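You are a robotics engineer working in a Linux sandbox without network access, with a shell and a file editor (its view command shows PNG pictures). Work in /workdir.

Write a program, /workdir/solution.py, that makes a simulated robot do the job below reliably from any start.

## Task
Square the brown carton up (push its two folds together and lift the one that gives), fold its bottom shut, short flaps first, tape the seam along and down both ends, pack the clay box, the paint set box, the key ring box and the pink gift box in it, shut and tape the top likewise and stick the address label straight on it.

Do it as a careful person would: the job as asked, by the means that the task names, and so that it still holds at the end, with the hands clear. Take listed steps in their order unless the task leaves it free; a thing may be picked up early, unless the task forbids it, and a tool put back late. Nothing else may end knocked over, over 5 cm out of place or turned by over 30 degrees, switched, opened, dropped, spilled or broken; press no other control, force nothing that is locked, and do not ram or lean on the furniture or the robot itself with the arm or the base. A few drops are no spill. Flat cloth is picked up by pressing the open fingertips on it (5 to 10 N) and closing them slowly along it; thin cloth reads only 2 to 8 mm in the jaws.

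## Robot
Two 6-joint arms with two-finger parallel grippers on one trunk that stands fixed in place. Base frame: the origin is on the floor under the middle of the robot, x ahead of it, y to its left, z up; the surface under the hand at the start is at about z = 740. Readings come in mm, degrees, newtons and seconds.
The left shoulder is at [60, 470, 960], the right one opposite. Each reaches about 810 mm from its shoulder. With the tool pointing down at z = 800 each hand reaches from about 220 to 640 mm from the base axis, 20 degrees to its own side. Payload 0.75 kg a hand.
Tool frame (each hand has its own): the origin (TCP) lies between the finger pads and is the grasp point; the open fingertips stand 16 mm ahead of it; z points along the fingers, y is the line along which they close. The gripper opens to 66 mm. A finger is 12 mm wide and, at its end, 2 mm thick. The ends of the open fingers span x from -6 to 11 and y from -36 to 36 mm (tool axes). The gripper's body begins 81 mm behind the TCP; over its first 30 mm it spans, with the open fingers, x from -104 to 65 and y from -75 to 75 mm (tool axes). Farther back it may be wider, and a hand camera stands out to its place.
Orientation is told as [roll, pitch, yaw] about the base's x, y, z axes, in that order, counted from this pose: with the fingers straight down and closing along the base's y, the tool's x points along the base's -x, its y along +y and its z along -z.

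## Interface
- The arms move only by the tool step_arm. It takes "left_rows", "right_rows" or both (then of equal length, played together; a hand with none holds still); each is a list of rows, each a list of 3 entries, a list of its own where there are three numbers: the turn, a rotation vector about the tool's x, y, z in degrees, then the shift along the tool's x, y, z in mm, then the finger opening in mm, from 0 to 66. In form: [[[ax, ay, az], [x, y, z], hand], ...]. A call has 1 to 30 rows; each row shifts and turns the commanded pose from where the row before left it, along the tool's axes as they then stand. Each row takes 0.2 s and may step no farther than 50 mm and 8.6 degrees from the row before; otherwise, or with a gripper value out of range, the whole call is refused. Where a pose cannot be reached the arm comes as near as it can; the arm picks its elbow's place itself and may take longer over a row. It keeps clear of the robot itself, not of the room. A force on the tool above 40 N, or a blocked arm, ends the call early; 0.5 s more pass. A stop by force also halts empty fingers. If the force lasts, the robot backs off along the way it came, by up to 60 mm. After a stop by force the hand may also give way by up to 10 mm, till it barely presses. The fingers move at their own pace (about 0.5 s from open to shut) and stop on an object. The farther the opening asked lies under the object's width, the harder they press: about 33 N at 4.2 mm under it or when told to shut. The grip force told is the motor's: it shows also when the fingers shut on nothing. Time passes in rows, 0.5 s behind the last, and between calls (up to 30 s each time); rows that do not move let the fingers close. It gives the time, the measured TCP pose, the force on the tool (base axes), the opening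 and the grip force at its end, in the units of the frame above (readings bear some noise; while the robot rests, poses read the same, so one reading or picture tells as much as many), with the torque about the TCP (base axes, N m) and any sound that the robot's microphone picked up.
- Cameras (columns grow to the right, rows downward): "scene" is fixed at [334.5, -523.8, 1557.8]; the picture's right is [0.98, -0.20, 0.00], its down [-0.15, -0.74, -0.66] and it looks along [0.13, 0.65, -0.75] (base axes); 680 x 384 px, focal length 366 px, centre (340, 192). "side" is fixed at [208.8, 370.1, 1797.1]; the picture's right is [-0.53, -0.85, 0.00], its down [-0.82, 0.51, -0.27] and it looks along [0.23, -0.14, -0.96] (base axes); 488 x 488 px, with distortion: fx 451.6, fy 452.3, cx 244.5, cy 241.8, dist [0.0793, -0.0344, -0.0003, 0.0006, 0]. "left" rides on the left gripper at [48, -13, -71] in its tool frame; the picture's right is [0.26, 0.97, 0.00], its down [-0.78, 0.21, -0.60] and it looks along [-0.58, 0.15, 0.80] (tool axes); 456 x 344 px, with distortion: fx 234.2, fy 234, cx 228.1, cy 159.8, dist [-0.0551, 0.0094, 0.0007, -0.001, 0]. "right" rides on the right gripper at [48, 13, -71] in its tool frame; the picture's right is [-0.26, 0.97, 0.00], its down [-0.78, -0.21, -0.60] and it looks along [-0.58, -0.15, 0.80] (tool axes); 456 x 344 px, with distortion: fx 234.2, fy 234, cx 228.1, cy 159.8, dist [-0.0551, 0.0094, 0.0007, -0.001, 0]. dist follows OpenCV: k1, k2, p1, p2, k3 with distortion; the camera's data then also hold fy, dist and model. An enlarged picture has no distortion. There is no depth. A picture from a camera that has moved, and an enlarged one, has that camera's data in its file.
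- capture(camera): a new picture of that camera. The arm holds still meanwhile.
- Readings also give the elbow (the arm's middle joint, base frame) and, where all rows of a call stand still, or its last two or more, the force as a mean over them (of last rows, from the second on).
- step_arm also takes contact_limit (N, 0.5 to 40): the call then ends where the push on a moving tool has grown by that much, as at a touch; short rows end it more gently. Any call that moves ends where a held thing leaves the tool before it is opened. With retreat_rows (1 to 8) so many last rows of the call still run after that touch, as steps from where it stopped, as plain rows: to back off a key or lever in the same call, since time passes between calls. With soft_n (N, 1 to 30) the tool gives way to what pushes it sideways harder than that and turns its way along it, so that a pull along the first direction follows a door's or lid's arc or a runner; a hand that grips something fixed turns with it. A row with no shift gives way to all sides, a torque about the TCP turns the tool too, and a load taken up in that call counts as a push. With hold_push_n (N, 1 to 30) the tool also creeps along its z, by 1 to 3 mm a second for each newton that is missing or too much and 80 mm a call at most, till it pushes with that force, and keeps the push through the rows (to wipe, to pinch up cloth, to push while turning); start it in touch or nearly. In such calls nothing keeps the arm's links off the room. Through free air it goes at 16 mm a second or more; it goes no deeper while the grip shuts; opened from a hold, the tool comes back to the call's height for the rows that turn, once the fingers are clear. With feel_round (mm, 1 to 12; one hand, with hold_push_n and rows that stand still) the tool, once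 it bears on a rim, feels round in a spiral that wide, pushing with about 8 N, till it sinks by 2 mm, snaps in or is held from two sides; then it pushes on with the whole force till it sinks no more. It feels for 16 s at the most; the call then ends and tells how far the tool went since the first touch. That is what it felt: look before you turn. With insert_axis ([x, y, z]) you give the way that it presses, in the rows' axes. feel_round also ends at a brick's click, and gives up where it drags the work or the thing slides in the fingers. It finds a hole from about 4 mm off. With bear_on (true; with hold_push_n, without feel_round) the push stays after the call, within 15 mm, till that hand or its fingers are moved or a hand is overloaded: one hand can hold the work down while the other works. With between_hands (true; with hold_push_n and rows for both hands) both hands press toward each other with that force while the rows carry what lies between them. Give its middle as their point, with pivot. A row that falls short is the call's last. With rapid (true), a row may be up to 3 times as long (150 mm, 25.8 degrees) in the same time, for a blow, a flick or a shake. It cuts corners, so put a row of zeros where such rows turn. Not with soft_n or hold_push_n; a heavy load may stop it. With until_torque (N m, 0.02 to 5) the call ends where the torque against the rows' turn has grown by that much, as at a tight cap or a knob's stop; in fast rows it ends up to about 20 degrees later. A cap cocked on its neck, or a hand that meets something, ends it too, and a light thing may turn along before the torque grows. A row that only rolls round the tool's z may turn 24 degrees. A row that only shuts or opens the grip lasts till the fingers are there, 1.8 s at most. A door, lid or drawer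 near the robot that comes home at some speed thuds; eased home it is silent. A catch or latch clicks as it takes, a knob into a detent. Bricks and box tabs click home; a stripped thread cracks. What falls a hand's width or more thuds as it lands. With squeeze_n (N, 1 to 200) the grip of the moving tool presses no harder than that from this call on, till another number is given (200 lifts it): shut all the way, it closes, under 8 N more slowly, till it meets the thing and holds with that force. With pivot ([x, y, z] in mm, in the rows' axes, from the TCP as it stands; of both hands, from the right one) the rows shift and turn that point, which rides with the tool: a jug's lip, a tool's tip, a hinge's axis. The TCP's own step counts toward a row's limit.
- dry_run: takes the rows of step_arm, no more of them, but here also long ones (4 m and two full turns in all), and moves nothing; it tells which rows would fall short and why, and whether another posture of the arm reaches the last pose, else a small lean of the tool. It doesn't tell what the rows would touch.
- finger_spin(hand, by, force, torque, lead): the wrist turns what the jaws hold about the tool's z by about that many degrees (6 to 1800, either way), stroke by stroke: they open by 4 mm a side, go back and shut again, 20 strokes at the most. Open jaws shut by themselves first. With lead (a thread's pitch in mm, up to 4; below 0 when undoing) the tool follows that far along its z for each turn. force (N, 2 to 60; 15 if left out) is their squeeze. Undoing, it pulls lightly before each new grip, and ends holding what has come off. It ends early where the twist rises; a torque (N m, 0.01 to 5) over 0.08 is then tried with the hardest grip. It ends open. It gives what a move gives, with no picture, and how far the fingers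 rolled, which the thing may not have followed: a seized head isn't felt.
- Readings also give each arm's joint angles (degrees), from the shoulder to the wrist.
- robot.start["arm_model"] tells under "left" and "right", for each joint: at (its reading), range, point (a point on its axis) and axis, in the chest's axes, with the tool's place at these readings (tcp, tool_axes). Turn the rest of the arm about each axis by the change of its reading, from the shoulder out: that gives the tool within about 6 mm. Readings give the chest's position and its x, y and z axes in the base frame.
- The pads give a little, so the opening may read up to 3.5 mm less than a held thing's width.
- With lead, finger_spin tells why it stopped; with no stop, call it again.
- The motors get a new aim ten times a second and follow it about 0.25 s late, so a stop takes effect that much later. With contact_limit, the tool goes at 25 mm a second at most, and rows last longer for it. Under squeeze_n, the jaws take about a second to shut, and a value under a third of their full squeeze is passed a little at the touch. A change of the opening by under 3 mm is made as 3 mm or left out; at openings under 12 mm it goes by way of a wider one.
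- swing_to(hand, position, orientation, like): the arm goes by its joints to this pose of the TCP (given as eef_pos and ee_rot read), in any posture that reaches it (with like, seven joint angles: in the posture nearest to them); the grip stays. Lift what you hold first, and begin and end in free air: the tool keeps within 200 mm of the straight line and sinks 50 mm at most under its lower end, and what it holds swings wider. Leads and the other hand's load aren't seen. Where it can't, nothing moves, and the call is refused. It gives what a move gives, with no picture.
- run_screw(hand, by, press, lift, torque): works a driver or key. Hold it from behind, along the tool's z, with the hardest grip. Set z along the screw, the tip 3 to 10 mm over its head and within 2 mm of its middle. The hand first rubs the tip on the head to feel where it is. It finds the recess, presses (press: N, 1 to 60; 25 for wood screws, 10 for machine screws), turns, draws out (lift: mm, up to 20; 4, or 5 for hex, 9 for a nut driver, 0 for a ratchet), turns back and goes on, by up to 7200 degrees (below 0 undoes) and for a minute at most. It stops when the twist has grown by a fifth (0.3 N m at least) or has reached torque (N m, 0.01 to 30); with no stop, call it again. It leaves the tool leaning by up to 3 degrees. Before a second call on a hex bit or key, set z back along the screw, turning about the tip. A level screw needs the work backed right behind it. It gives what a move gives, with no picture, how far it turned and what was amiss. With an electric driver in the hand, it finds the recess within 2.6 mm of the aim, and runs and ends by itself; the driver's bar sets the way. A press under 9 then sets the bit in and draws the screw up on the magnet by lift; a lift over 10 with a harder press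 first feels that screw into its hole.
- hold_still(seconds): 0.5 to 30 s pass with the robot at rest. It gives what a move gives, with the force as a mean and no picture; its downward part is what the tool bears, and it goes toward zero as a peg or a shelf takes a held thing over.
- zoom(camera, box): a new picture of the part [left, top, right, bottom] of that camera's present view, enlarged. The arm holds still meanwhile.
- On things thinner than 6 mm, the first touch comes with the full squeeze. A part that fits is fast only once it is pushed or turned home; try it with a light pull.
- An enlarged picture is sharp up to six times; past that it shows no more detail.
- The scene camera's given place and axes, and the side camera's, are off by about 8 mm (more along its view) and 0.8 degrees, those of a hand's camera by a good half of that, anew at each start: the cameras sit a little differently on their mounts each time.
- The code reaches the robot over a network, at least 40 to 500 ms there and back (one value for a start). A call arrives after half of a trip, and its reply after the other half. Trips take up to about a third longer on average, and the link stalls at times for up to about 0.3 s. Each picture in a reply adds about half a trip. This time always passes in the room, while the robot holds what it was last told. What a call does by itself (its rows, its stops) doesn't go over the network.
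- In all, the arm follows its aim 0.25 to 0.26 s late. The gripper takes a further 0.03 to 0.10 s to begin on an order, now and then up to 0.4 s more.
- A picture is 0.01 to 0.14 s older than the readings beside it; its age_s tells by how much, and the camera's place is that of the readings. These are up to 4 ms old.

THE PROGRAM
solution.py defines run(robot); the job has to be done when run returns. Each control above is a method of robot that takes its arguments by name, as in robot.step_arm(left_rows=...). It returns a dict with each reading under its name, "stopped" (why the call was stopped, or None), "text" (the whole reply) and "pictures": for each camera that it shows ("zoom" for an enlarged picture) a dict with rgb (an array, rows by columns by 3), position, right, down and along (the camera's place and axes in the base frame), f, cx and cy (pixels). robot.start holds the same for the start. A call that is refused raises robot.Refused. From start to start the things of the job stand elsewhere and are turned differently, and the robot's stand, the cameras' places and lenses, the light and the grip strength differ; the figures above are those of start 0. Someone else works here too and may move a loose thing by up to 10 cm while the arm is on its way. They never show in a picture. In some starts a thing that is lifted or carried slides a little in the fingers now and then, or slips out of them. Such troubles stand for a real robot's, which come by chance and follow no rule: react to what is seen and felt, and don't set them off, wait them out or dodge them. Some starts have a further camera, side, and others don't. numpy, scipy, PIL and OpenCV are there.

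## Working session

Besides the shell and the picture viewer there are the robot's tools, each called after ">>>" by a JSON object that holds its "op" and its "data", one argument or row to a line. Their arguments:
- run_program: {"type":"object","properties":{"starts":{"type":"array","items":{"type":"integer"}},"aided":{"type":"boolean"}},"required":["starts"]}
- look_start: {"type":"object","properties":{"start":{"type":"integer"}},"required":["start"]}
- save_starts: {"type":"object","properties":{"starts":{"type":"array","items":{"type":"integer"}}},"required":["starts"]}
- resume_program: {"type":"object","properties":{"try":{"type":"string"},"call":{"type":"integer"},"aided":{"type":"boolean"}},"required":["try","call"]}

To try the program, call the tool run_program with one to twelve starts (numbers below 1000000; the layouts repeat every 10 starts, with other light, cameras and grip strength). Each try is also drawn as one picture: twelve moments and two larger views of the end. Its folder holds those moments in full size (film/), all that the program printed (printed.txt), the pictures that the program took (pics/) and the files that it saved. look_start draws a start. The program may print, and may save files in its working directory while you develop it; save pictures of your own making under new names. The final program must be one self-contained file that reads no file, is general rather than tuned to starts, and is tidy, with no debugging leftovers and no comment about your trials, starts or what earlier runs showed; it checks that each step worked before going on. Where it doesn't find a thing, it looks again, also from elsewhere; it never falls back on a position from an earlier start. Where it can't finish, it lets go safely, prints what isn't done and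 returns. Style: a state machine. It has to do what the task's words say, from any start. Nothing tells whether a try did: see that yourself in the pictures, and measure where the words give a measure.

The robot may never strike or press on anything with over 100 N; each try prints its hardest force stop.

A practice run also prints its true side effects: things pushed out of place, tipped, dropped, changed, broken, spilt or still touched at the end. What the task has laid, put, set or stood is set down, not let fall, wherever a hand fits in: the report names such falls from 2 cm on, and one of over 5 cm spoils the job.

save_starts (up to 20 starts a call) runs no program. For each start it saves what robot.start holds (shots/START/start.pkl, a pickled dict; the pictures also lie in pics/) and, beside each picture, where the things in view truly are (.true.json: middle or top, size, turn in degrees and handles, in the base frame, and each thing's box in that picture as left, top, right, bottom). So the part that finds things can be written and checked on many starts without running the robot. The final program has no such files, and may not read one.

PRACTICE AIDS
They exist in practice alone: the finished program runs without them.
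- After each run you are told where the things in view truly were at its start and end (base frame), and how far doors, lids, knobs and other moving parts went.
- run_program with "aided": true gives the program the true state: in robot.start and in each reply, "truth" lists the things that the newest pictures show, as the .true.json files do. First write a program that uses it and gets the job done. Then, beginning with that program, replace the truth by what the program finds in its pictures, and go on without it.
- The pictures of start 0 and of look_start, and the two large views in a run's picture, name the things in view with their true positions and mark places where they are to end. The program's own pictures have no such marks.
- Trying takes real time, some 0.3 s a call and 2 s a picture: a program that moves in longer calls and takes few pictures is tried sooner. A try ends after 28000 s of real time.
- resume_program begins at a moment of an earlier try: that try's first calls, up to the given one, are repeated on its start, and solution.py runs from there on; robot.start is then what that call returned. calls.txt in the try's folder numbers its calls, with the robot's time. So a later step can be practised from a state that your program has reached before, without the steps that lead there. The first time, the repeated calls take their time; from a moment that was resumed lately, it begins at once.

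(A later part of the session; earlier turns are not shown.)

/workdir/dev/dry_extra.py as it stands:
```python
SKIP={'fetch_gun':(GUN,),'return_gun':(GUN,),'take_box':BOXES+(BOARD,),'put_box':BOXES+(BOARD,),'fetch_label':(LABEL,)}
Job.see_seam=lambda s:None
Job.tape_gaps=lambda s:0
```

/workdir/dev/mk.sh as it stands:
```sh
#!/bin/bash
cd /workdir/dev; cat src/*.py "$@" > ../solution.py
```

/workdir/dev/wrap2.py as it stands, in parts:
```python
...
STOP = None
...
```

```bash
cd /workdir/runs/105_start40; awk '$1>=122 && $1<=200' log.txt | cut -c1-260 | head -90; ls pics | sed -n '60,100p' | tr '\n' ' '
```

```text
122   L1470 l e[ 2.9 -0.1  0.1] o35.6 F[ 6 -9  2] q[95 64] r e[-1.8  1.4  0.6] o35.6 F[10 11  2] q[73 61]
122 STATE true_up t 273.2 tries 0
128    fit 4 [387.5  35.1 109.7  87.2   1.3   1.3   2.2  -1.7] doubt [0.2 0.2 0.1 0.2] share 0.73 462
128    truth C[310.0, 13.0, 866.0] y-71.0 t90 lbf=0 fbf=-1 rbf=0 Bbf=0 lw=87 rw=87 Bw=92
128 STATE crease t 278.7 tries 0
131   L1486 l e[ 1.4 -2.3  3.8] o65.6 F[ 1 -3  6] q[92 63] r e[0.1 2.1 8.3] o65.9 F[2 1 7] q[65 66]
132   L1487 l e[3.6 2.9 0.5] o7.0 F[ 6 -8  0] q[94 62] r e[ 7.2 -5.4  4.6] o6.2 F[10  8  1] q[66 65]
133   L1489 l e[-1.6  1.1  0.4] o7.0 F[-9 16  0] q[63 83] r e[ 4.2 -6.3  4.7] o6.2 F[-11 -11   0] q[54 70]
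134   L1492 l e[ 2.4 -0.3  1.1] o65.9 F[  7 -13   4] q[71 74] r e[-2.6  2.4  1. ] o65.9 F[12 12  2] q[69 54]
134 STATE shut t 300.8 tries 0
140    fit 4 [419.3 -34.7 141.   87.1 100.    1.  100.   -1. ] doubt [0.3 0.3 0.2 0.2] share 0.72 417
140    truth C[363.0, -91.0, 866.0] y-40.0 t90 fbf=-1 Bbf=0 lbf=112 lw=87 rbf=112 Bw=92 rw=87 ftf=0
143   L1503 l e[1.4 1.8 0.4] o0.0 F[-15  11  -3] q[52 70] r e[-2.4  0.4  1.2] o0.0 F[-7 -4 -2] q[105  52]
144   L1504 l e[ 1.   0.5 -4.9] o0.0 F[ 17 -12   1] q[54 67] r e[-2.6  0.4  0.8] o0.0 F[-6 -4 -1] q[102  51]
145   L1505 l e[  3.4   6.1 -13.3] o0.0 F[0 0 4] q[59 63] r e[-2.6 -0.6 -3.3] o0.0 F[1 0 7] q[104  32]
146   L1508 l e[-0.1 -1.3 -4.7] o0.0 F[ 1 -2 -6] q[54 67]
147   L1509 l e[-0.1 -0.7 -4. ] o0.0 F[-12   8  -4] q[47 73]
151    fit 3 [388.4 -72.5 142.4  85.1 100.   39.5 100.   90.7] doubt [0.6 0.5 0.2 0.9] share 0.40 96
155    fit 6 [388.1 -71.8 142.4  86.1 100.   39.5 100.9  90. ] doubt [0.3 0.2 0.2 0.3] share 0.41 237
159    fit 9 [387.6 -71.9 142.8  86.2 100.    7.7 103.   90.1] doubt [0.3 0.2 0.1 0.3] share 0.50 449
159    truth C[335.0, -131.0, 866.0] y-37.0 t90 fbf=90 rbf=110 Bbf=7 Bw=92 lbf=110 rw=87 lw=87 Btf=-1
161   L1513 l e[-3.8 -2.5  4.3] o65.6 F[-3 -3 30] q[78 44]
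162   L1515 r e[-0.1  0.2  2.2] o0.0 F[ 8  6 -4] q[114  34]
162 STATE fetch_gun t 354.1 tries 0
164    fit 1 [ 409.1 -422.4    0.3  767.6] doubt [0.6 0.2 0.2 1.6] share 0.98 112
164    note tape gun [ 409.1 -422.4    0.3  767.6] [454.0, -405.0, 769.0] 0.0
166   L1572 r e[-1.   1.   0.6] o49.7 F[-1  0  3] q[123  30]
167   L1573 r e[0.2 0.6 0.7] o49.7 F[0 0 4] q[123  30]
168   L1574 r e[0.5 0.  0.4] o21.6 F[2 1 6] q[123  30]
170   L1578 r e[-1.7 -2.1  1.8] o21.6 F[-8  5  0] q[89 95]
171   L1580 r e[ 1.7 -2.6 -1.3] o21.6 F[  3  -1 -10] q[86 97]
172   L1581 r e[-0.5 -0.2  2.4] o21.6 F[12  4 -1] q[84 15]
173 STATE tape_first_end t 388.1 tries 0
174   L1616 r e[-0.5 -0.8  0.6] o21.6 F[-10  -2  -5] q[ 89 -43]
175    fit 1 [82.7 -4.3 -8.7 -0. ] doubt [0.3 0.6 1.  0.1] share 0.68 193
176    grasp [82.7 -4.3 -8.7  0. ] true [ 81.7  -1.1 -14.9   0.4   4.9] o 21.6 grip 32.5
177   L1599 r e[-1.3  1.2  2.7] o21.6 F[-11  -1   0] q[ 89 -57]
177       roller s -141 w -0 z -44 aim [-143.  -47.  -54.] push 0.0 F 0.2 give 0.0 dq [ 0.1 -0.3  0.2] o 21.6  
178   L1601 r e[ 0.1  0.1 -1.8] o21.6 F[ 14   0 -10] q[ 92 -57]
178       roller s -124 w 3 z -48 aim [-125.  -47.  -54.] push 2.0 F 2.1 give 0.0 dq [-0.   0.2  0.6] o 21.6  
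179   L1604 r e[-0.5 -0.1 -0.4] o21.6 F[ 16  -3 -10] q[ 92 -57]
179       roller s -123 w 3 z -46 aim [-124.   -46.6  -54. ] push 5.6 F 5.7 give 0.0 dq [-0.  -0.   0.4] o 21.6  
180   L1610 r e[-1.   0.7  3.4] o21.6 F[-10   0   0] q[ 91 -57]
181   L1601 r e[-1.8  1.  -2.1] o21.6 F[ 14  -1 -12] q[ 93 -58]
181       roller s -123 w -5 z -41 aim [-125.1  -39.8  -55.6] push 2.0 F 1.9 give 0.0 dq [0.1 0.1 0.1] o 21.6  
182   L1604 r e[-1.4  0.4 -2.2] o21.6 F[ 12  -4 -11] q[ 93 -58]
182       roller s -122 w -6 z -41 aim [-124.1  -39.3  -55.6] push 5.6 F 5.7 give 0.0 dq [-0.   0.2  0.1] o 21.6  
183   L1610 r e[-0.5  0.9  2.3] o21.6 F[-11  -1  -1] q[ 92 -58]
184   L1601 r e[-1.4  1.4 -1. ] o21.6 F[ 14   0 -10] q[ 91 -57]
184       roller s -123 w 3 z -33 aim [-125.2  -32.5  -57.2] push 2.0 F 1.9 give 0.0 dq [0.1 0.1 0.3] o 21.6  
185   L1604 r e[-0.8  0.7  0. ] o21.6 F[ 16  -3 -11] q[ 91 -57]
185       roller s -123 w 3 z -32 aim [-124.2  -32.9  -57.2] push 5.6 F 5.7 give 0.0 dq [-0.   0.1  0.4] o 21.6  
186   L1610 r e[-1.4  1.4  1.1] o21.6 F[-10   0  -1] q[ 90 -57]
187   L1601 r e[-1.5  2.  -2.7] o21.6 F[ 15   0 -10] q[ 92 -58]
187       roller s -122 w -5 z -28 aim [-125.3  -26.1  -58.8] push 2.0 F 1.7 give 0.0 dq [0.1 0.3 0.1] o 21.6  
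188   L1604 r e[-1.1  1.4 -3.2] o21.6 F[ 15  -2 -13] q[ 92 -58]
188       roller s -122 w -5 z -28 aim [-124.3  -25.2  -58.8] push 5.6 F 5.5 give 0.0 dq [0.  0.4 0.1] o 21.6  
189   L1610 r e[-0.7  0.6  2. ] o21.6 F[-10   0   0] q[ 91 -58]
190   L1601 r e[-1.   0.9 -0.5] o21.6 F[ 15  -2 -10] q[ 90 -57]
190       roller s -124 w 3 z -18 aim [-125.2  -18.4  -60.4] push 2.0 F 1.8 give 0.0 dq [0.1 0.  0.1] o 21.6  
191   L1604 r e[-0.9 -0.2 -0.8] o21.6 F[ 14  -2 -12] q[ 90 -57]
191       roller s -123 w 3 z -20 aim [-124.2  -19.2  -60.4] push 5.6 F 5.6 give 0.0 dq [-0.  -0.1 -0.1] o 21.6  
192   L1610 r e[-1.3  1.2  5.2] o21.6 F[-12  -1  -1] q[ 89 -58]
193   L1601 r e[-0.6  2.4 -2.6] o21.6 F[ 13  -1 -12] q[ 91 -59]
193       roller s -123 w -4 z -14 aim [-125.2  -12.4  -62. ] push 2.0 F 1.5 give 0.0 dq [0.2 0.4 0.1] o 21.6  
194   L1604 r e[ 0.3  1.5 -1.8] o21.6 F[ 15  -5 -10] q[ 91 -58]
194       roller s -123 w -3 z -13 aim [-124.2  -11.7  -62. ] push 5.6 F 5.3 give 0.0 dq [0.1 0.4 0.1] o 21.6  
195   L1610 r e[-0.9  1.1  3.1] o21.6 F[-8  0  0] q[ 90 -59]
196   L1611 r e[-0.6  0.3  3.3] o21.6 F[-11   0  -1] q[ 88 -59]
196 FAILED tape_first_end Trouble('no tape came off on an end wall') 
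196 STATE recover t 423.7 tries 0
197   L1872 r e[-1.6 -4.3 -3.5] o21.6 F[  4   0 -11] q[ 83 -57]
198   L1873 l e[-3.7 -2.7  4. ] o65.6 F[-3  4 26] q[78 44]
199   L1873 l e[-4.  -1.7  2.4] o65.9 F[ 1 -1 -2] q[78 45]
200   L1873 l e[ 1.5 -0.7 -1.1] o65.9 F[  6 -13  -2] q[79 48]
074_right.png 076_right.json 076_right.png 079_right.json 079_right.png 083_left.json 083_left.png 085_right.json 085_right.png 086_zoom.json 086_zoom.png 087_zoom.json 087_zoom.png 096_left.json 096_left.png 098_right.json 098_right.png 100_zoom.json 100_zoom.png 101_zoom.json 101_zoom.png 124_left.json 124_left.png 126_right.json 126_right.png 127_zoom.json 127_zoom.png 128_zoom.json 128_zoom.png 141_left.json 141_left.png 144_right.json 144_right.png 145_zoom.json 145_zoom.png 146_zoom.json 146_zoom.png 154_left.json 154_left.png 157_right.json 157_right.png 
```

```bash
cd /workdir/runs; for s in 34 35 36 37 41 42 43 48 49; do echo == $s; grep -n "STATE shut" 105_start$s/log.txt | head -3 | while IFS=: read n r; do sed -n "$n,$((n+12))p" 105_start$s/log.txt | grep -E "STATE|fit|truth|L[0-9]" | cut -c1-200 | head -11; done; done 2>&1 | head -120
```

```text
== 34
134 STATE shut t 263.9 tries 0
140    fit 4 [421.8 -39.7 139.2  88.1 100.6  -0.7 100.   -0.9] doubt [0.2 0.2 0.1 0.2] share 0.78 597
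140    truth C[368.0, -94.0, 866.0] y-41.0 t90 fbf=-1 Bbf=-1 lbf=101 rbf=101 lw=88 Bw=91 rw=88 ftf=0
143   L1503 l e[ 1.   2.2 -0.3] o0.0 F[-17  10  -4] q[46 73] r e[-1.7 -2.5 -2.2] o0.0 F[-7 -5 -1] q[108  51]
144   L1504 l e[ 0.5  0.2 -2.7] o0.0 F[ 20 -15   1] q[49 70] r e[-0.1 -1.9  0.5] o0.0 F[-6 -6 -1] q[104  50]
145   L1505 l e[6.3 4.5 2.5] o0.0 F[ 7 -2 12] q[53 66] r e[1.7 0.1 0.3] o0.0 F[ 1  0 10] q[105  30]
146   L1508 l e[ 2.2  0.9 -3.6] o0.0 F[ 3 -3 -7] q[48 70]
147   L1509 l e[ 1.4  2.3 -5. ] o0.0 F[-11   8  -6] q[41 76]
151    fit 3 [422.1 -39.5 139.7  87.9 100.   47.2 100.   90. ] doubt [0.2 0.2 0.1 0.3] share 0.76 330
151    truth C[368.0, -95.0, 866.0] y-40.0 t90 fbf=90 rbf=101 Bbf=45 lbf=101 rw=87 Bw=92 lw=87 ftf=0
153   L1513 l e[8.6 5.5 1. ] o66.0 F[-1  5 25] q[84 38]
384 STATE shut t 729.1 tries 0
390    fit 4 [423.1 -38.1 140.1  92.7 105.2 -56.2 100.  -62.7] doubt [0.2 0.3 0.2 0.3] share 0.87 481
390    truth C[375.0, -97.0, 792.0] y140.0 t90 ftf=-60 Btf=-56 rtf=101 ltf=101 rw=87 Bw=92 lw=87 rbf=89
393   L1503 l e[ 0.6  1.5 -1.2] o0.0 F[-15   7   2] q[58 61] r e[-0.6 -3.  -1.7] o0.0 F[-6 -4  2] q[129  35]
394   L1504 l e[ 1.1  1.1 -2. ] o0.0 F[ 18 -11  -4] q[59 60] r e[-1.7 -2.9 -2.2] o0.0 F[-8 -6  2] q[123  36]
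396   L1505 l e[-5.8 -4.7  1.5] o0.0 F[-4  1  9] q[58 59] r e[1.3 0.  0.1] o0.0 F[ 2 -1 11] q[108  27]
397   L1508 l e[-0.7  1.6 -6. ] o0.0 F[10 -8 -4] q[59 59]
398   L1509 l e[-0.7  1.  -5.7] o0.0 F[ 2 -2 -6] q[56 65]
402    fit 3 [423.8 -37.2 139.8  93.  101.1  39.3 100.   90. ] doubt [0.3 0.3 0.1 0.3] share 0.84 288
402    truth C[375.0, -97.0, 792.0] y140.0 t90 ftf=90 ltf=101 Btf=37 rtf=101 fbf=90 lw=87 lbf=89 Bw=92 Bbf=90
404   L1513 l e[7.3 6.8 0.6] o66.0 F[-5 13 28] q[89 28]
== 35
157 STATE shut t 317.4 tries 0
163    fit 4 [421.9 -33.1 140.7  88.2 103.8   1.2 100.    0.9] doubt [0.3 0.3 0.1 0.3] share 0.58 384
163    truth C[369.0, -91.0, 866.0] y-39.0 t90 fbf=0 Bbf=0 lbf=102 rbf=102 lw=87 Bw=92 rw=87 ftf=0
166   L1503 l e[-0.2  1.5  0.8] o0.0 F[-13   8  -3] q[50 72] r e[-0.3  0.2 -0.7] o0.0 F[-8 -4 -1] q[105  52]
167   L1504 l e[-1.5  0.   0.5] o0.0 F[ 14 -10   2] q[52 68] r e[-1.2 -1.1 -0.3] o0.0 F[-7 -6 -1] q[102  51]
168   L1505 l e[3.1 2.8 2.9] o0.0 F[ 1  0 11] q[56 65] r e[ 1.3 -0.1  0.8] o0.0 F[ 0  0 11] q[104  31]
169   L1508 l e[-3.1 -1.9 -2.4] o0.0 F[ 2 -3 -5] q[53 68]
170   L1509 l e[-2.  -1.6  0.8] o0.0 F[-13   9  -4] q[44 75]
174    fit 3 [421.5 -33.1 141.7  87.  101.2  46.2 100.   91.8] doubt [0.3 0.3 0.2 0.5] share 0.64 223
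174    truth C[370.0, -90.0, 866.0] y-39.0 t90 fbf=90 rbf=102 Bbf=46 lbf=102 Bw=92 lw=87 ftf=0 Btf=0
176   L1513 l e[7.2 8.5 1.5] o65.9 F[-4 10 25] q[85 39]
410 STATE shut t 782.6 tries 0
416    fit 4 [423.7 -35.6 139.7  91.7 100.  -57.9  98.3 -62.2] doubt [0.2 0.2 0.1 0.3] share 0.73 399
416    truth C[375.0, -96.0, 792.0] y139.0 t90 ftf=-60 Btf=-56 rtf=99 ltf=99 rw=87 Bw=92 lw=87 rbf=89 fbf=90
419   L1503 l e[-0.9  0.   2.7] o0.0 F[-13   7   0] q[57 62] r e[-1.4  0.  -1.3] o0.0 F[-6 -3  1] q[129  34]
420   L1504 l e[ 0.5  1.3 -0.4] o0.0 F[17 -8 -3] q[58 61] r e[-2.4 -0.6 -1.8] o0.0 F[-9 -7  2] q[123  36]
422   L1505 l e[-6.6 -4.7  1.9] o0.0 F[-6  4  9] q[58 60] r e[ 1.  -0.3  0.3] o0.0 F[ 0 -1 11] q[108  26]
423   L1508 l e[-4.2 -0.3 -2.3] o0.0 F[ 9 -6 -5] q[59 60]
424   L1509 l e[-3.2 -0.9 -1.2] o0.0 F[ 2 -2 -6] q[55 66]
428    fit 3 [425.5 -33.2 139.7  92.4 100.   37.1 100.   90. ] doubt [0.4 0.3 0.2 0.5] share 0.78 248
428    truth C[377.0, -93.0, 792.0] y139.0 t90 ftf=90 ltf=99 Btf=36 rtf=99 fbf=90 lw=87 lbf=89 Bw=92 Bbf=90
430   L1513 l e[7.8 8.  0.3] o65.9 F[-2  7 26] q[90 27]
507 STATE shut t 960.4 tries 0
513    fit 4 [426.6 -33.  139.1  92.9 100.   46.8 100.   42.6] doubt [0.3 0.3 0.2 0.3] share 0.67 330
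513    truth C[377.0, -93.0, 792.0] y139.0 t90 ftf=42 Btf=45 rtf=99 ltf=99 rw=87 Bw=92 lw=87 fbf=90 lbf=89
516   L1503 l e[-1.5  0.9  2.9] o0.0 F[-12  10  -1] q[56 64] r e[-1.3 -1.3 -3.4] o0.0 F[-7 -6  0] q[107  35]
517   L1504 l e[-1.3  0.4  2.6] o0.0 F[2 0 5] q[57 62] r e[-1.3 -1.  -1. ] o0.0 F[-7 -5  2] q[106  34]
518   L1505 l e[-3.8 -3.1  2.1] o0.0 F[-11   7  10] q[57 61] r e[1.4 0.5 0.9] o0.0 F[ 1 -1 12] q[107  26]
519   L1508 l e[-3.5 -1.1 -0.1] o0.0 F[ 14 -11  -3] q[58 61]
520   L1509 l e[-2.6 -0.8 -0.2] o0.0 F[ 2 -2 -6] q[53 67]
524    fit 3 [426.  -33.1 139.2  92.6 100.   46.3 100.   90. ] doubt [0.5 0.4 0.2 0.5] share 0.69 182
524    truth C[377.0, -93.0, 792.0] y139.0 t90 ftf=90 ltf=99 Btf=45 rtf=99 fbf=90 lw=87 lbf=89 Bw=92 Bbf=90
526   L1513 l e[6.9 7.1 1.5] o65.9 F[-6 15 25] q[90 27]
== 36
134 STATE shut t 298.1 tries 0
140    fit 4 [420.  -33.4 139.8  87.6  99.8  -0.2 110.1  -0.4] doubt [0.2 0.2 0.1 0.2] share 0.73 673
140    truth C[366.0, -91.0, 866.0] y-40.0 t90 fbf=-1 Bbf=-1 lbf=111 rbf=111 lw=87 Bw=92 rw=87 ftf=0
143   L1503 l e[-2.2 -0.6  2. ] o0.0 F[-16  10  -4] q[51 71] r e[ 1.6 -1.4 -2. ] o0.0 F[-6 -4 -3] q[106  51]
144   L1504 l e[-1.7 -2.   0.3] o0.0 F[ 18 -12   1] q[53 68] r e[ 1.4 -1.7 -2.9] o0.0 F[-7 -4  0] q[103  49]
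145   L1505 l e[1.4 0.4 3.1] o0.0 F[ 5 -3 11] q[58 64] r e[ 3.  -0.8  0.6] o0.0 F[ 0 -2 10] q[105  30]
146   L1508 l e[-4.1 -3.3  0.8] o0.0 F[ 9 -6 -2] q[54 67]
147   L1509 l e[-3.8 -1.   2.3] o0.0 F[-15  12  -4] q[47 74]
151    fit 3 [419.8 -34.  140.1  87.4 100.   47.6 100.   90. ] doubt [0.2 0.2 0.1 0.2] share 0.84 432
151    truth C[366.0, -91.0, 866.0] y-40.0 t90 fbf=90 rbf=111 Bbf=46 lbf=111 rw=87 Bw=92 lw=87 ftf=0
153   L1513 l e[5.  5.2 2.4] o65.9 F[-4  7 25] q[86 38]
255 STATE shut t 561.2 tries 0
261    fit 4 [419.6 -36.2 139.9  87.1  99.3  81.7  99.9  79. ] doubt [0.2 0.2 0.1 0.2] share 0.80 618
261    truth C[365.0, -94.0, 866.0] y-40.0 t90 fbf=90 lbf=109 Bbf=90 rbf=110 lw=87 Bw=92 rw=87 ftf=0
264   L1503 l e[-2.3 -1.9  3.1] o0.0 F[-12  11  -1] q[54 67] r e[ 1.3 -0.8 -1.2] o0.0 F[-7 -6 -1] q[100  36]
265   L1504 l e[-2.3 -2.4  4.3] o0.0 F[ 1 -2  4] q[56 65] r e[-0.3  1.6 -1.1] o0.0 F[1 0 4] q[103  33]
266   L1505 l e[-1.  -2.1  3.7] o0.0 F[1 0 7] q[57 64] r e[1.4 0.8 0.8] o0.0 F[ 2 -1  8] q[105  30]
267   L1508 l e[-2.2 -1.7 -1.3] o0.0 F[ 4 -3 -6] q[53 67]
268   L1509 l e[-2.7 -1.5  1.6] o0.0 F[-14  10  -4] q[46 74]
272    fit 3 [419.7 -35.7 139.8  87.2 100.   46.8 100.   90. ] doubt [0.2 0.2 0.1 0.2] share 0.79 491
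272    truth C[366.0, -93.0, 866.0] y-40.0 t90 fbf=90 rbf=110 Bbf=90 lbf=109 rw=87 Bw=92 lw=87 ftf=0 Btf=0
274   L1513 l e[-0.1  0.8  2.4] o65.9 F[-3  5 26] q[86 38]
523 STATE shut t 1101.7 tries 0
529    fit 4 [421.6 -35.4 140.3  92.8 100.  -56.8 100.  -60.5] doubt [0.2 0.2 0.1 0.2] share 0.87 486
529    truth C[373.0, -97.0, 792.0] y140.0 t90 ftf=-60 Btf=-56 rtf=102 ltf=102 rw=87 Bw=92 lw=87 rbf=90
532   L1503 l e[-0.7  1.9  4. ] o0.0 F[-14   7   2] q[61 60] r e[-0.5 -0.4 -0.8] o0.0 F[-6 -3  2] q[128  35]
533   L1504 l e[2.1 2.9 1.9] o0.0 F[14 -7 -4] q[62 59] r e[-1.1 -2.1 -2.1] o0.0 F[-8 -7  3] q[122  36]
535   L1505 l e[-6.  -3.6  3.1] o0.0 F[-12   7   8] q[61 58] r e[ 1.5 -0.1 -0.2] o0.0 F[ 0 -2 11] q[108  27]
536   L1508 l e[-1.4  0.4  0.4] o0.0 F[ 14 -10  -4] q[62 58]
537   L1509 l e[-1.7  0.6 -1.3] o0.0 F[ 1 -1 -6] q[58 64]
541    fit 3 [424.6 -32.  140.1  92.7 100.   39.2 100.   91.6] doubt [0.2 0.2 0.1 0.3] share 0.87 374
541    truth C[376.0, -94.0, 792.0] y140.0 t90 ftf=90 ltf=102 Btf=37 rtf=102 fbf=90 lw=87 lbf=89 Bw=92 Bbf=90
543   L1513 l e[6.6 5.9 1.6] o65.7 F[-2  5 23] q[91 27]
== 37
134 STATE shut t 309.3 tries 0
140    fit 4 [420.3 -33.8 138.4  88.8 100.   -0.2 100.5  -0.9] doubt [0.3 0.3 0.2 0.2] share 0.75 448
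140    truth C[363.0, -92.0, 866.0] y-41.0 t90 fbf=-1 Bbf=-1 lbf=102 rbf=102 lw=88 Bw=92 rw=88 ftf=0
143   L1503 l e[ 1.7  2.8 -0.5] o0.0 F[-15  11  -4] q[46 74] r e[-1.6  2.7 -0.2] o0.0 F[-7 -4 -2] q[106  49]
144   L1504 l e[ 1.2  0.5 -4.9] o0.0 F[ 19 -14   2] q[50 71] r e[-1.7  2.2 -0.5] o0.0 F[-7 -6 -1] q[103  48]
145   L1505 l e[7.8 5.6 3.9] o0.0 F[-4  6 12] q[54 67] r e[-0.6  3.4  0.4] o0.0 F[ 1 -1 13] q[105  28]
146   L1508 l e[-1.   0.9 -3.7] o0.0 F[ 1 -2 -6] q[50 70]
147   L1509 l e[-0.2 -0.2 -0.3] o0.0 F[-16  11  -4] q[41 78]
151    fit 3 [419.6 -35.4 138.7  88.4 100.   46.4 100.6  90. ] doubt [0.2 0.3 0.2 0.3] share 0.75 233
151    truth C[363.0, -93.0, 866.0] y-40.0 t90 fbf=90 rbf=102 Bbf=46 lbf=102 rw=87 Bw=92 lw=87 ftf=0
153   L1513 l e[7.9 6.4 2.1] o65.9 F[ 0  6 26] q[86 37]
260 STATE shut t 588.8 tries 0
266    fit 4 [420.1 -38.  139.6  87.4 100.   83.1 100.2  82.9] doubt [0.2 0.2 0.2 0.2] share 0.83 393
266    truth C[363.0, -96.0, 866.0] y-40.0 t90 fbf=90 lbf=103 Bbf=90 rbf=102 lw=87 Bw=92 rw=87 ftf=1
269   L1503 l e[-0.6  1.6  1.1] o0.0 F[-14  12  -2] q[52 68] r e[-0.2 -1.3 -0.6] o0.0 F[-8 -6  1] q[99 35]
270   L1504 l e[-0.6  0.5  2.2] o0.0 F[ 2 -2  5] q[54 66] r e[ 0.5  1.2 -0.4] o0.0 F[1 1 4] q[103  32]
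271   L1505 l e[0.5 0.1 4.1] o0.0 F[-1  1  8] q[54 66] r e[0.8 0.7 0.9] o0.0 F[1 0 9] q[105  30]
272   L1508 l e[ 0.6  0.1 -4. ] o0.0 F[ 5 -6 -4] q[50 69]
273   L1509 l e[-0.   1.2 -2.4] o0.0 F[-14  10  -4] q[43 76]
277    fit 3 [420.2 -38.2 138.8  88.  100.   46.3 100.2  90. ] doubt [0.3 0.3 0.2 0.3] share 0.69 220
277    truth C[364.0, -96.0, 866.0] y-40.0 t90 fbf=90 rbf=102 Bbf=90 lbf=103 rw=87 Bw=92 lw=87 ftf=0 Btf=0
279   L1513 l e[3.  3.5 2.3] o65.9 F[-4  5 26] q[85 38]
386 STATE shut t 863.3 tries 0
392    fit 4 [420.4 -39.2 139.3  87.5 100.   83.1 100.2  83.9] doubt [0.3 0.2 0.2 0.3] share 0.83 391
392    truth C[363.0, -97.0, 866.0] y-40.0 t90 fbf=90 lbf=102 Bbf=90 rbf=102 lw=87 Bw=92 rw=87 ftf=1
395   L1503 l e[-0.8 -0.   1.5] o0.0 F[-14  12  -3] q[50 68] r e[ 0.8 -1.2 -1.3] o0.0 F[-8 -5 -1] q[100  34]
396   L1504 l e[-0.9  0.2  2.1] o0.0 F[ 2 -1  4] q[53 67] r e[ 0.6 -0.1  0.8] o0.0 F[0 1 5] q[104  32]
397   L1505 l e[ 1.1 -0.   4. ] o0.0 F[-8  6  6] q[53 66] r e[2.6 0.8 0.9] o0.0 F[2 0 9] q[105  30]
```

```bash
cd /workdir/dev; cat > /tmp/x.py <<'E'
SLOW={'shut':2}; STOP='fetch_gun'
E
./mk.sh wrap.py wrap2.py /tmp/x.py; sed -n 130,147p /workdir/runs/105_start40/calls.txt | cut -c1-150
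```

```text
130 285.9 s step_arm
131 291.3 s step_arm
132 292.9 s step_arm
133 297.2 s step_arm
134 300.8 s step_arm
135 303.1 s step_arm
136 303.4 s capture
137 307.2 s step_arm
138 307.6 s capture
139 308.0 s zoom
140 308.6 s zoom
141 312.6 s step_arm
142 314.6 s step_arm
143 316.5 s step_arm
144 318.3 s step_arm
145 323.8 s step_arm
146 326.4 s step_arm
147 327.9 s step_arm
```

>>> {"op": "resume_program", "data": {
  "try": "105_start40",
  "call": 134,
  "aided": true
}}

```text
start 40: the program ran to its end; ended at 424 s after 165 calls; force stops 0; side effects: carton back bottom is still touched; carton front bottom is still touched; picture: runs/106_start40/film.png
truly, at the start (base frame, mm): brown carton middle [430.0, 100.0, 742.0], turned -90.0 degrees; clay box middle [523.0, 544.0, 765.0], turned 8.0 degrees; brown carton inside top [385.0, 100.0, 818.0], turned -90.0 degrees; paint set box middle [530.0, 464.0, 763.0], turned 1.0 degrees; key ring box middle [538.0, 384.0, 761.0], turned 11.0 degrees; pink gift box middle [546.0, 305.0, 767.0], turned -2.0 degrees; address label middle [469.0, -250.0, 815.0], turned -90.0 degrees; brown carton back bottom flap middle [341.0, -50.0, 751.0], turned to 0.0 degrees (shut 90.0, open 0.0); brown carton back wall middle [430.0, -50.0, 751.0], turned to 178.0 degrees (shut 90.0, open 0.0); brown carton front bottom flap middle [341.0, 100.0, 742.0], turned to 0.0 degrees (shut 90.0, open 0.0); brown carton back top flap middle [519.0, -50.0, 751.0], turned to 0.0 degrees (shut 90.0, open 0.0); brown carton left bottom flap middle [345.0, 135.0, 748.0], turned to 0.0 degrees (shut 90.0, open 0.0); brown carton left wall middle [430.0, 135.0, 748.0], turned to 2.0 degrees (shut 90.0, open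 0.0); order ware board middle [529.0, 424.0, 744.0], turned 5.0 degrees; brown carton front top flap middle [519.0, 100.0, 742.0], turned to 0.0 degrees (shut 90.0, open 0.0); label feeder middle [495.0, -250.0, 777.0], turned -90.0 degrees
truly, at the end (base frame, mm): brown carton middle [356.0, -100.0, 866.0], turned -40.0 degrees; clay box middle [523.0, 544.0, 765.0], turned 8.0 degrees; brown carton inside top [405.0, -41.0, 911.0], turned -40.0 degrees; paint set box middle [530.0, 464.0, 763.0], turned 1.0 degrees; key ring box middle [538.0, 384.0, 761.0], turned 11.0 degrees; pink gift box middle [546.0, 305.0, 767.0], turned -2.0 degrees; address label middle [469.0, -250.0, 815.0], turned -90.0 degrees; brown carton left bottom flap middle [348.0, 4.0, 899.0], turned to 111.3 degrees (shut 90.0, open 0.0); brown carton back bottom flap middle [435.0, -16.0, 916.0], turned to 90.9 degrees (shut 90.0, open 0.0); brown carton front bottom flap middle [381.0, -71.0, 916.0], turned to 90.9 degrees (shut 90.0, open 0.0); brown carton left wall middle [322.0, 28.0, 866.0], turned to 87.2 degrees (shut 90.0, open 0.0); brown carton back wall middle [460.0, 13.0, 866.0], turned to 92.8 degrees (shut 90.0, open 0.0); brown carton right bottom flap middle [468.0, -91.0, 900.0], turned to 110.4 degrees (shut 90.0, open 0.0); brown carton right wall middle [494.0, -115.0, 866.0], turned to 87.2 degrees (shut 90.0, open 0.0); brown carton left top flap middle [322.0, 28.0, 781.0], turned to 0.0 degrees (shut 90.0, open 0.0); brown carton back top flap middle [462.0, 16.0, 778.0], turned to -4.0 degrees (shut 90.0, open 0.0)
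truly, parts that move: brown carton back bottom flap turns from 90 (shut) to 0 (open) degrees: 0 at the start, -0.7 to 90.9 on the way, 90.9 at the end; brown carton back wall turns from 90 (shut) to 0 (open) degrees: 178 at the start, 71.9 to 178 on the way, 92.8 at the end; brown carton front bottom flap turns from 90 (shut) to 0 (open) degrees: 0 at the start, -1.5 to 90.9 on the way, 90.9 at the end; brown carton back top flap turns from 90 (shut) to 0 (open) degrees: 0 at the start, -4 to 1.4 on the way, -4 at the end; brown carton left bottom flap turns from 90 (shut) to 0 (open) degrees: 0 at the start, -0.4 to 172 on the way, 111.3 at the end; brown carton left wall turns from 90 (shut) to 0 (open) degrees: 2 at the start, 2 to 108.1 on the way, 87.2 at the end; brown carton front top flap turns from 90 (shut) to 0 (open) degrees: 0 at the start, 0 to 6.7 on the way, 6.7 at the end; brown carton left top flap turns from 90 (shut) to 0 (open) degrees: 0 at the start, 0 to 0 on the way, 0 at the end
ended in fetch_gun
```

```bash
cd /workdir/runs/106_start40; cut -c1-200 log.txt | head -80; ls pics/*zoom.png | tr '\n' ' '
```

```text
134 resumed /workdir/runs/105_start40/ck_134_shut_300.8.pkl
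134 STATE shut t 300.8 tries 0
140    fit 4 [419.3 -34.8 141.   87.2 100.    1.  100.   -0.9] doubt [0.3 0.3 0.2 0.2] share 0.72 419
140    truth C[363.0, -91.0, 866.0] y-40.0 t90 fbf=-1 Bbf=0 lbf=112 lw=87 rbf=112 Bw=92 rw=87 ftf=0
143   L1503 l e[ 1.4  2.4 -1.8] o0.0 F[-13   9  -4] q[59 64] r e[-1.6 -1.  -1.1] o0.0 F[-7 -4 -2] q[108  49]
144        C[363.0, -91.0, 866.0] y-40.0 t90 Bbf=0 fbf=-1 Bw=92 rbf=112 lbf=112 rw=87 lw=87 Btf=0 ftf=0
147   L1503 l e[ 0.6  2.6 -1.8] o0.0 F[-12   9  -3] q[55 67] r e[-2.9  0.3 -0.3] o0.0 F[-6 -4 -2] q[106  51]
148        C[363.0, -91.0, 866.0] y-40.0 t90 Bbf=0 fbf=-1 Bw=92 rbf=112 lbf=112 rw=87 lw=87 Btf=0 ftf=0
151   L1503 l e[ 0.7  1.7 -2.7] o0.0 F[-14   9  -4] q[53 70] r e[-3.  -1.1  1. ] o0.0 F[-6 -5 -2] q[105  52]
152        C[363.0, -91.0, 866.0] y-40.0 t90 Bbf=0 fbf=-1 Bw=92 rbf=112 lbf=112 rw=87 lw=87 Btf=0 ftf=0
155   L1504 l e[ 1.7  0.8 -0.7] o0.0 F[ 9 -7  2] q[53 68] r e[-3.9 -0.4  1.6] o0.0 F[-6 -5  0] q[103  52]
156        C[363.0, -91.0, 866.0] y-40.0 t90 Bbf=0 fbf=-1 Bw=92 rbf=112 lbf=112 rw=87 lw=87 Btf=0 ftf=0
159   L1504 l e[2.6 2.5 0.2] o0.0 F[12 -8  3] q[54 67] r e[-3.7 -0.6  1.6] o0.0 F[-6 -5 -1] q[102  51]
160        C[363.0, -91.0, 866.0] y-40.0 t90 Bbf=0 fbf=-1 Bw=92 rbf=112 lbf=112 rw=87 lw=87 Btf=0 ftf=0
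163   L1505 l e[-1.1 -0.5  1.1] o0.0 F[-5  9  0] q[54 67] r e[-2.7 -0.6  2.5] o0.0 F[-8 -8  1] q[100  50]
164        C[362.0, -93.0, 866.0] y-39.0 t90 Bbf=6 fbf=7 Bw=92 rbf=112 lbf=112 rw=87 lw=87 Btf=0 ftf=0
167   L1505 l e[ 2.2  2.2 -1.2] o0.0 F[0 8 3] q[54 67] r e[-2.9 -1.5  2.4] o0.0 F[ -9 -10   3] q[99 49]
168        C[362.0, -93.0, 866.0] y-40.0 t90 Bbf=10 fbf=13 Bw=92 rbf=112 lbf=112 rw=87 lw=87 Btf=0 ftf=0
171   L1505 l e[ 5.   4.7 -0.8] o0.0 F[10  4  8] q[55 66] r e[-1.3 -0.1  0.7] o0.0 F[-10 -10   4] q[99 47]
172        C[362.0, -93.0, 866.0] y-40.0 t90 Bbf=14 fbf=24 Bw=92 rbf=112 lbf=112 rw=87 lw=87 Btf=0 ftf=0
175   L1505 l e[ 6.5  6.4 -2.1] o0.0 F[1 9 5] q[55 66] r e[-1.8 -0.1 -0.6] o0.0 F[ -9 -11   4] q[99 46]
176        C[360.0, -95.0, 866.0] y-40.0 t90 Bbf=16 fbf=35 Bw=92 rbf=112 lbf=112 rw=87 lw=87 Btf=-1 ftf=2
179   L1505 l e[ 8.8  9.  -2.5] o0.0 F[6 7 8] q[55 66] r e[-1.1  0.3 -0.2] o0.0 F[-3 -5  6] q[99 44]
180        C[360.0, -96.0, 866.0] y-40.0 t90 Bbf=21 fbf=44 Bw=92 rbf=112 lbf=112 rw=87 lw=87 Btf=-1 ftf=3
183   L1505 l e[10.7  8.9 -1. ] o0.0 F[4 8 8] q[56 65] r e[-1.7 -0.2 -3.1] o0.0 F[-3 -5  7] q[99 43]
184        C[358.0, -98.0, 866.0] y-40.0 t90 Bbf=25 fbf=54 rbf=111 Bw=92 lbf=112 rw=87 lw=87 Btf=-2 ftf=5
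187   L1505 l e[11.   9.2  1.3] o0.0 F[ 6  5 12] q[56 65] r e[-1.5 -0.8 -3.3] o0.0 F[ 0 -3  6] q[99 40]
188        C[358.0, -98.0, 866.0] y-40.0 t90 Bbf=33 fbf=62 rbf=111 Bw=92 lbf=112 rw=87 lw=87 ftf=5 Btf=-2
191   L1505 l e[9.  6.9 1.6] o0.0 F[ 5  3 11] q[56 64] r e[-2.1 -1.3 -2.5] o0.0 F[-1 -1  7] q[100  38]
192        C[358.0, -98.0, 866.0] y-40.0 t90 Bbf=50 fbf=68 rbf=111 Bw=92 lbf=111 rw=87 lw=87 Btf=-2 ftf=5
195   L1505 l e[8.6 6.4 0.4] o0.0 F[ 7  0 12] q[57 64] r e[-2.1 -1.  -3. ] o0.0 F[ 0 -3  8] q[101  36]
196        C[358.0, -97.0, 866.0] y-40.0 t90 Bbf=66 fbf=75 rbf=111 Bw=92 lbf=111 rw=87 lw=87 Btf=-1 ftf=4
199   L1505 l e[7.9 5.7 0. ] o0.0 F[ 3  1 10] q[57 63] r e[-2.1 -0.4 -2.6] o0.0 F[ 0 -2  8] q[102  34]
200        C[359.0, -97.0, 866.0] y-40.0 t90 Bbf=78 fbf=84 rbf=111 Bw=92 lbf=111 rw=87 lw=87 Btf=-1 ftf=4
203   L1505 l e[6.9 5.1 0. ] o0.0 F[-7  8 10] q[58 63] r e[-1.5 -0.1 -3.1] o0.0 F[1 0 8] q[103  32]
204        C[359.0, -97.0, 866.0] y-40.0 t90 Bbf=90 fbf=90 Bw=92 rbf=111 lbf=111 rw=87 lw=87 Btf=-1 ftf=4
207   L1505 l e[7.5 4.5 4.2] o0.0 F[ 3  1 14] q[58 63] r e[-1.   1.   0.8] o0.0 F[ 0 -1 10] q[104  31]
208        C[359.0, -97.0, 866.0] y-40.0 t90 Bbf=90 fbf=90 rbf=111 Bw=92 lbf=111 rw=87 lw=87 Btf=-1 ftf=4
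211   L1508 l e[6.9 4.9 3. ] o0.0 F[ 1  0 -1] q[57 64]
212        C[359.0, -97.0, 866.0] y-40.0 t90 Bbf=80 fbf=90 rbf=111 Bw=92 lbf=111 rw=87 lw=87 ftf=4 Btf=0
215   L1508 l e[ 5.1  2.8 -4. ] o0.0 F[ 2  0 -5] q[56 64]
216        C[359.0, -97.0, 866.0] y-40.0 t90 Bbf=62 fbf=90 rbf=111 Bw=92 lbf=111 rw=87 lw=87 ftf=4 Btf=0
219   L1508 l e[ 0.4  1.  -7. ] o0.0 F[ 2 -2 -7] q[56 65]
220        C[359.0, -97.0, 866.0] y-40.0 t90 Bbf=51 fbf=90 rbf=111 Bw=92 lbf=111 rw=87 lw=87 ftf=4
223   L1508 l e[-0.   0.3 -7.1] o0.0 F[ 3 -2 -5] q[55 66]
224        C[359.0, -97.0, 866.0] y-40.0 t90 fbf=90 Bbf=51 rbf=111 Bw=92 lbf=111 rw=87 lw=87 ftf=3
227   L1508 l e[-0.2 -0.1 -5.8] o0.0 F[ 2 -2 -5] q[55 66]
228        C[359.0, -97.0, 866.0] y-40.0 t90 fbf=90 Bbf=51 rbf=111 lbf=111 Bw=92 rw=87 lw=87 ftf=3
231   L1509 l e[ 1.3  0.7 -0.2] o0.0 F[ 1  1 -3] q[49 71]
232        C[359.0, -97.0, 866.0] y-40.0 t90 fbf=90 rbf=111 Bbf=51 lbf=111 rw=87 Bw=92 lw=87 ftf=3
235   L1509 l e[1.3 1.1 0.7] o0.0 F[-15  12  -4] q[47 74]
236        C[359.0, -97.0, 866.0] y-40.0 t90 fbf=90 rbf=111 Bbf=51 lbf=111 rw=87 Bw=92 lw=87 ftf=3
242    fit 3 [415.6 -40.  140.9  87.2 100.   54.4 100.   90. ] doubt [0.3 0.3 0.2 0.3] share 0.75 223
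242    truth C[359.0, -97.0, 866.0] y-40.0 t90 fbf=90 rbf=111 Bbf=51 lbf=111 rw=87 Bw=92 lw=87 ftf=3
244   L1513 l e[ 2.3  1.5 -0.1] o65.9 F[ 1 -2  4] q[79 48]
245        C[359.0, -97.0, 866.0] y-40.0 t90 fbf=90 rbf=111 Bbf=51 lbf=111 rw=87 Bw=92 lw=87 ftf=3
248   L1513 l e[ 3.  -0.   0.5] o65.9 F[ 2 -1  4] q[80 47]
249        C[359.0, -97.0, 866.0] y-40.0 t90 fbf=90 rbf=111 Bbf=51 lbf=111 rw=87 Bw=92 lw=87 ftf=3
252   L1513 l e[ 0.9 -0.7  0.5] o65.9 F[0 0 5] q[82 45]
253        C[359.0, -97.0, 866.0] y-40.0 t90 fbf=90 Bbf=51 rbf=111 lbf=111 rw=87 Bw=92 lw=87 ftf=3
256   L1513 l e[ 0.4 -0.2  0.9] o65.9 F[ 1 -1  5] q[83 43]
257        C[359.0, -97.0, 866.0] y-40.0 t90 fbf=90 Bbf=51 rbf=111 lbf=111 rw=87 Bw=92 lw=87 ftf=3
260   L1513 l e[ 0.7  1.2 -1.8] o65.9 F[ 0 -2  4] q[83 42]
261        C[359.0, -97.0, 866.0] y-40.0 t90 fbf=90 Bbf=51 rbf=111 lbf=111 rw=87 lw=87 Bw=92 ftf=3
264   L1513 l e[ 4.2  4.4 -4.8] o65.9 F[-2  4  4] q[84 42]
265        C[359.0, -97.0, 866.0] y-40.0 t90 fbf=90 Bbf=53 lbf=111 rbf=111 lw=87 rw=87 Bw=92 ftf=3
268   L1513 l e[ 6.7  5.7 -4.2] o65.9 F[0 6 4] q[84 41]
269        C[359.0, -97.0, 866.0] y-40.0 t90 fbf=90 lbf=111 Bbf=71 rbf=111 lw=87 Bw=92 rw=87 ftf=3
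272   L1513 l e[ 8.9  7.6 -3.6] o65.9 F[1 1 9] q[84 40]
273        C[359.0, -97.0, 866.0] y-40.0 t90 fbf=90 lbf=111 Bbf=86 rbf=111 lw=87 Bw=92 rw=87 ftf=3
276   L1513 l e[10.6  7.3  0.2] o65.9 F[-3 10 17] q[84 39]
277        C[359.0, -97.0, 866.0] y-40.0 t90 fbf=90 lbf=111 Bbf=90 rbf=111 lw=87 Bw=92 rw=87 ftf=4
280   L1513 l e[9.9 6.1 3.2] o65.9 F[-2  6 26] q[84 39]
281        C[358.0, -98.0, 866.0] y-40.0 t90 fbf=90 lbf=111 Bbf=90 rbf=111 lw=87 Bw=92 rw=87 ftf=4
284   L1515 r e[-1.1  0.3  0.7] o0.0 F[-3 -2  4] q[104  31]
285        C[357.0, -99.0, 866.0] y-40.0 t90 fbf=90 lbf=111 Bbf=90 rbf=110 lw=87 Bw=92 rw=87 ftf=6
288   L1515 r e[-1.7  3.6  2.8] o0.0 F[ 6  7 -4] q[109  32]
289        C[357.0, -100.0, 866.0] y-40.0 t90 fbf=90 lbf=111 Bbf=90 rbf=110 lw=87 Bw=92 rw=87 ftf=6
292   L1515 r e[-2.8  3.4  2.4] o0.0 F[ 7  6 -2] q[114  34]
293        C[356.0, -100.0, 866.0] y-40.0 t90 lbf=111 Bbf=90 fbf=90 lw=87 Bw=92 rbf=110 rw=87 Btf=-3
pics/172_zoom.png pics/173_zoom.png pics/179_zoom.png pics/180_zoom.png pics/183_zoom.png pics/184_zoom.png pics/187_zoom.png pics/188_zoom.png pics/191_zoom.png pics/192_zoom.png pics/195_zoom.png pics/196_zoom.png pics/199_zoom.png pics/200_zoom.png pics/203_zoom.png pics/204_zoom.png pics/207_zoom.png pics/208_zoom.png pics/211_zoom.png pics/212_zoom.png pics/215_zoom.png pics/216_zoom.png pics/219_zoom.png pics/220_zoom.png pics/223_zoom.png pics/224_zoom.png pics/227_zoom.png pics/228_zoom.png pics/231_zoom.png pics/232_zoom.png pics/235_zoom.png pics/236_zoom.png pics/239_zoom.png pics/240_zoom.png pics/243_zoom.png pics/244_zoom.png pics/247_zoom.png pics/248_zoom.png pics/251_zoom.png pics/252_zoom.png pics/255_zoom.png pics/256_zoom.png pics/259_zoom.png pics/260_zoom.png pics/263_zoom.png pics/264_zoom.png pics/267_zoom.png pics/268_zoom.png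 pics/271_zoom.png pics/272_zoom.png pics/275_zoom.png pics/276_zoom.png pics/280_zoom.png pics/281_zoom.png pics/284_zoom.png pics/285_zoom.png pics/288_zoom.png pics/289_zoom.png pics/292_zoom.png pics/293_zoom.png pics/296_zoom.png pics/297_zoom.png pics/300_zoom.png pics/301_zoom.png pics/304_zoom.png pics/305_zoom.png pics/308_zoom.png pics/309_zoom.png pics/312_zoom.png pics/313_zoom.png pics/316_zoom.png pics/317_zoom.png pics/320_zoom.png pics/321_zoom.png pics/324_zoom.png pics/325_zoom.png pics/328_zoom.png pics/329_zoom.png pics/332_zoom.png pics/333_zoom.png 
```

```bash
cd /workdir/dev; cat dry2.py | head -70; for s in 30 31 32 33 34 35 36 37 38 39; do grep -h "note address\|note tape gun" /workdir/runs/102_start$s/log.txt | head -2 | cut -c1-80 | tr '\n' ' '; grep -m1 "truth C" /workdir/runs/102_start$s/log.txt | cut -c1-60; done
```

```text
"""kinematic dry run with a perfect fake robot and true places"""
import sys,pickle,os,json,glob,numpy as np
os.environ['DRY']='1'; os.makedirs('/tmp/dry',exist_ok=True); os.chdir('/tmp/dry'); open('log.txt','w')
exec(open('/workdir/solution.py').read())
st=pickle.load(open(f'/workdir/shots/{sys.argv[1]}/start.pkl','rb')); TR={}
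for f in glob.glob(f'/workdir/runs/089_start{sys.argv[1]}/views.pkl'):
    with open(f,'rb') as f:
        try:
            while 1: TR.update({t['name']:t for t in pickle.load(f)['truth']})
        except EOFError: pass
class Fake:
    start=st
    class Refused(Exception): pass
M={}; SKIP={}
def _fake(s,name,**kw):
    _D['n']+=1
    for h,a in s.arm.items(): a.reading=a.posture-a.offset; a.opening=a.jaw
    return dict(st,text='',stopped=None)
Arms.call=_fake
_row=Arm.row
def _dry_row(s,pose):
    r=_row(s,pose); q=s.posture; f=sys._getframe(1); names=[]
    line=0
    while f: names.append(f.f_code.co_name); line=f.f_lineno if f.f_code.co_name==_D['state'] else line; job=f.f_locals.get("job"); f=f.f_back if not job else None
    if 'go_posture' not in names:
        m=M.setdefault((_D['state'],s.side),{}); at='@%d %s'%(line,np.round(pose.p).astype(int))
        def low(k,v,n=''): m[k]=min(m.get(k,(1e9,'')),(round(v),n+at))
        low('q3',q[2]); low('q5',abs(q[4])); low('joint',joint_margin(q))
        for n,b in list(job.obstacles.items())+[('room%d'%i,b) for i,b in enumerate(ROOM[1:])]:
            if n!=CARTON and n not in SKIP.get(_D['state'],()): low('room',clearance(pose,[b]),n)
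        c,rad,w=arm_balls(s.side,q,s.jaw,s.held); o=job.arm[OTHER[s.side]]; c2,r2,_=arm_balls(o.side,o.posture,o.jaw,o.held)
        if 'move_both' not in names: low('other',(norm(c[:,None]-c2,axis=-1)-rad[:,None]-r2).min())
        if w[0]<265: low('wrist',w[2])
    return r
Arm.row=_dry_row
def check(c,t): pass
Rig.picture=lambda s,c:None
Rig.close_ups=lambda s,p,z:[]
def true_place(name):
    t=TR[{GUN:'red tape gun',BOARD:'order ware board'}.get(name,name)]; O=vec(*t['centre']); yaw=t['yaw']+(90 if name in(LABEL,BOARD) else 0)
    if name==GUN: O=O-rot(Z,yaw)@vec(48.5,17,0)
    return vec(O[0],O[1],yaw,KINDS[name].height)
def locate(views,name,near,reach): return Fit(true_place(name),np.zeros(4),1,999)
def search(views,model,starts,*a): return starts[0]
def fit(views,model,x,*a,**k): return Fit(np.array(x),np.zeros(8),1,999)
def _cal(s):
    t=TR['brown carton']; s.obstacles={'things':Block((500,0,780),(500,1300,90))}; s.park(*SIDES); s.expect(Carton(LYING,*t['centre'][:2],t['yaw']+180,2)); return s.survey
Job.calibrate=_cal
_ex=Job.expect
def _dry_ex(s,c,*o): log('   expect',c.stance,c.numbers); _ex(s,c,*o)
Job.expect=_dry_ex
_save=lambda *a:None
if os.path.exists('/workdir/dev/dry_extra.py'): exec(open('/workdir/dev/dry_extra.py').read())
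t0=time.time(); run(Fake)
LOW=dict(q3=45,q5=20,joint=12,room=10,other=5,wrist=912)
for k,m in M.items():
    bad=[f'{a} {b[0]} {b[1]};' for a,b in m.items() if b[0]<LOW[a] or len(sys.argv)>2]
    if bad: print(' ',*k,*bad)
print(sys.argv[1],'calls',_D['n'],'cpu',round(time.time()-t0))
63    note address label [ 471.3 -251.6    0.3  812.8] [469.0, -250.0, 815.0] -9 63    note tape gun [ 408.2 -422.1    0.2  766. ] [454.0, -405.0, 769.0] 0.0 70    truth C[430.0, 100.0, 742.0] y-90.0 t0 lw=2 Bw=178
61    note address label [ 471.9 -247.     0.5  812.8] [469.0, -250.0, 815.0] -9 61    note tape gun [ 409.  -417.8    0.5  766.7] [454.0, -405.0, 769.0] 0.0 68    truth C[430.0, 100.0, 742.0] y-90.0 t0 lw=2 Bw=178
61    note address label [ 482.2 -255.7   -6.3  813.8] [481.0, -255.0, 815.0] -9 61    note tape gun [ 408.3 -448.2    2.5  766.3] [456.0, -429.0, 769.0] 2.0 85    truth C[362.0, 86.0, 742.0] y-90.0 t0 fbf=0 Bw=178 lw=
61    note address label [ 421.3 -261.8   -3.9  813.4] [423.0, -260.0, 815.0] -9 61    note tape gun [ 406.3 -428.3   -1.3  766.9] [457.0, -412.0, 769.0] -2.0 79    truth C[364.0, 123.0, 742.0] y-90.0 t0 lw=2 fbf=0 Bw=1
61    note address label [ 470.5 -252.5    0.3  814.2] [469.0, -250.0, 815.0] -9 61    note tape gun [ 406.  -422.1    0.   768.3] [454.0, -405.0, 769.0] 0.0 68    truth C[430.0, 100.0, 742.0] y-90.0 t0 lw=2 Bw=178 rw=
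62    note address label [ 519.2 -252.1    0.3  811.8] [519.0, -250.0, 815.0] -9 62    note tape gun [ 455.4 -422.5    0.4  765.1] [504.0, -405.0, 769.0] 0.0 69    truth C[480.0, 100.0, 742.0] y-90.0 t0 Bw=178 lw=2
61    note address label [ 469.5 -249.3    0.6  811.9] [469.0, -250.0, 815.0] -9 61    note tape gun [ 406.5 -420.3    0.4  765.2] [455.0, -405.0, 769.0] 0.0 68    truth C[430.0, 100.0, 742.0] y-90.0 t0 lw=2 Bw=178
61    note address label [ 444.9 -251.3   -0.6  812.6] [440.0, -253.0, 815.0] -9 61    note tape gun [ 424.8 -430.5   -2.2  764.7] [468.0, -418.0, 769.0] -3.0 68    truth C[449.0, 87.0, 742.0] y-80.0 t0 lw=2 Bw=178
61    note address label [ 425.2 -246.8    0.3  813.3] [419.0, -250.0, 815.0] -9 61    note tape gun [ 362.1 -417.     0.2  766.2] [404.0, -405.0, 769.0] 0.0 184    truth C[388.0, -14.0, 742.0] y-90.0 t0 Bbf=0 Bw=106 l
61    note address label [ 466.9 -253.3    0.   812.5] [469.0, -250.0, 815.0] -9 61    note tape gun [ 402.3 -423.4   -0.1  766.3] [454.0, -405.0, 769.0] 0.0 68    truth C[430.0, 100.0, 742.0] y-90.0 t0 Bw=178 lw=2
```

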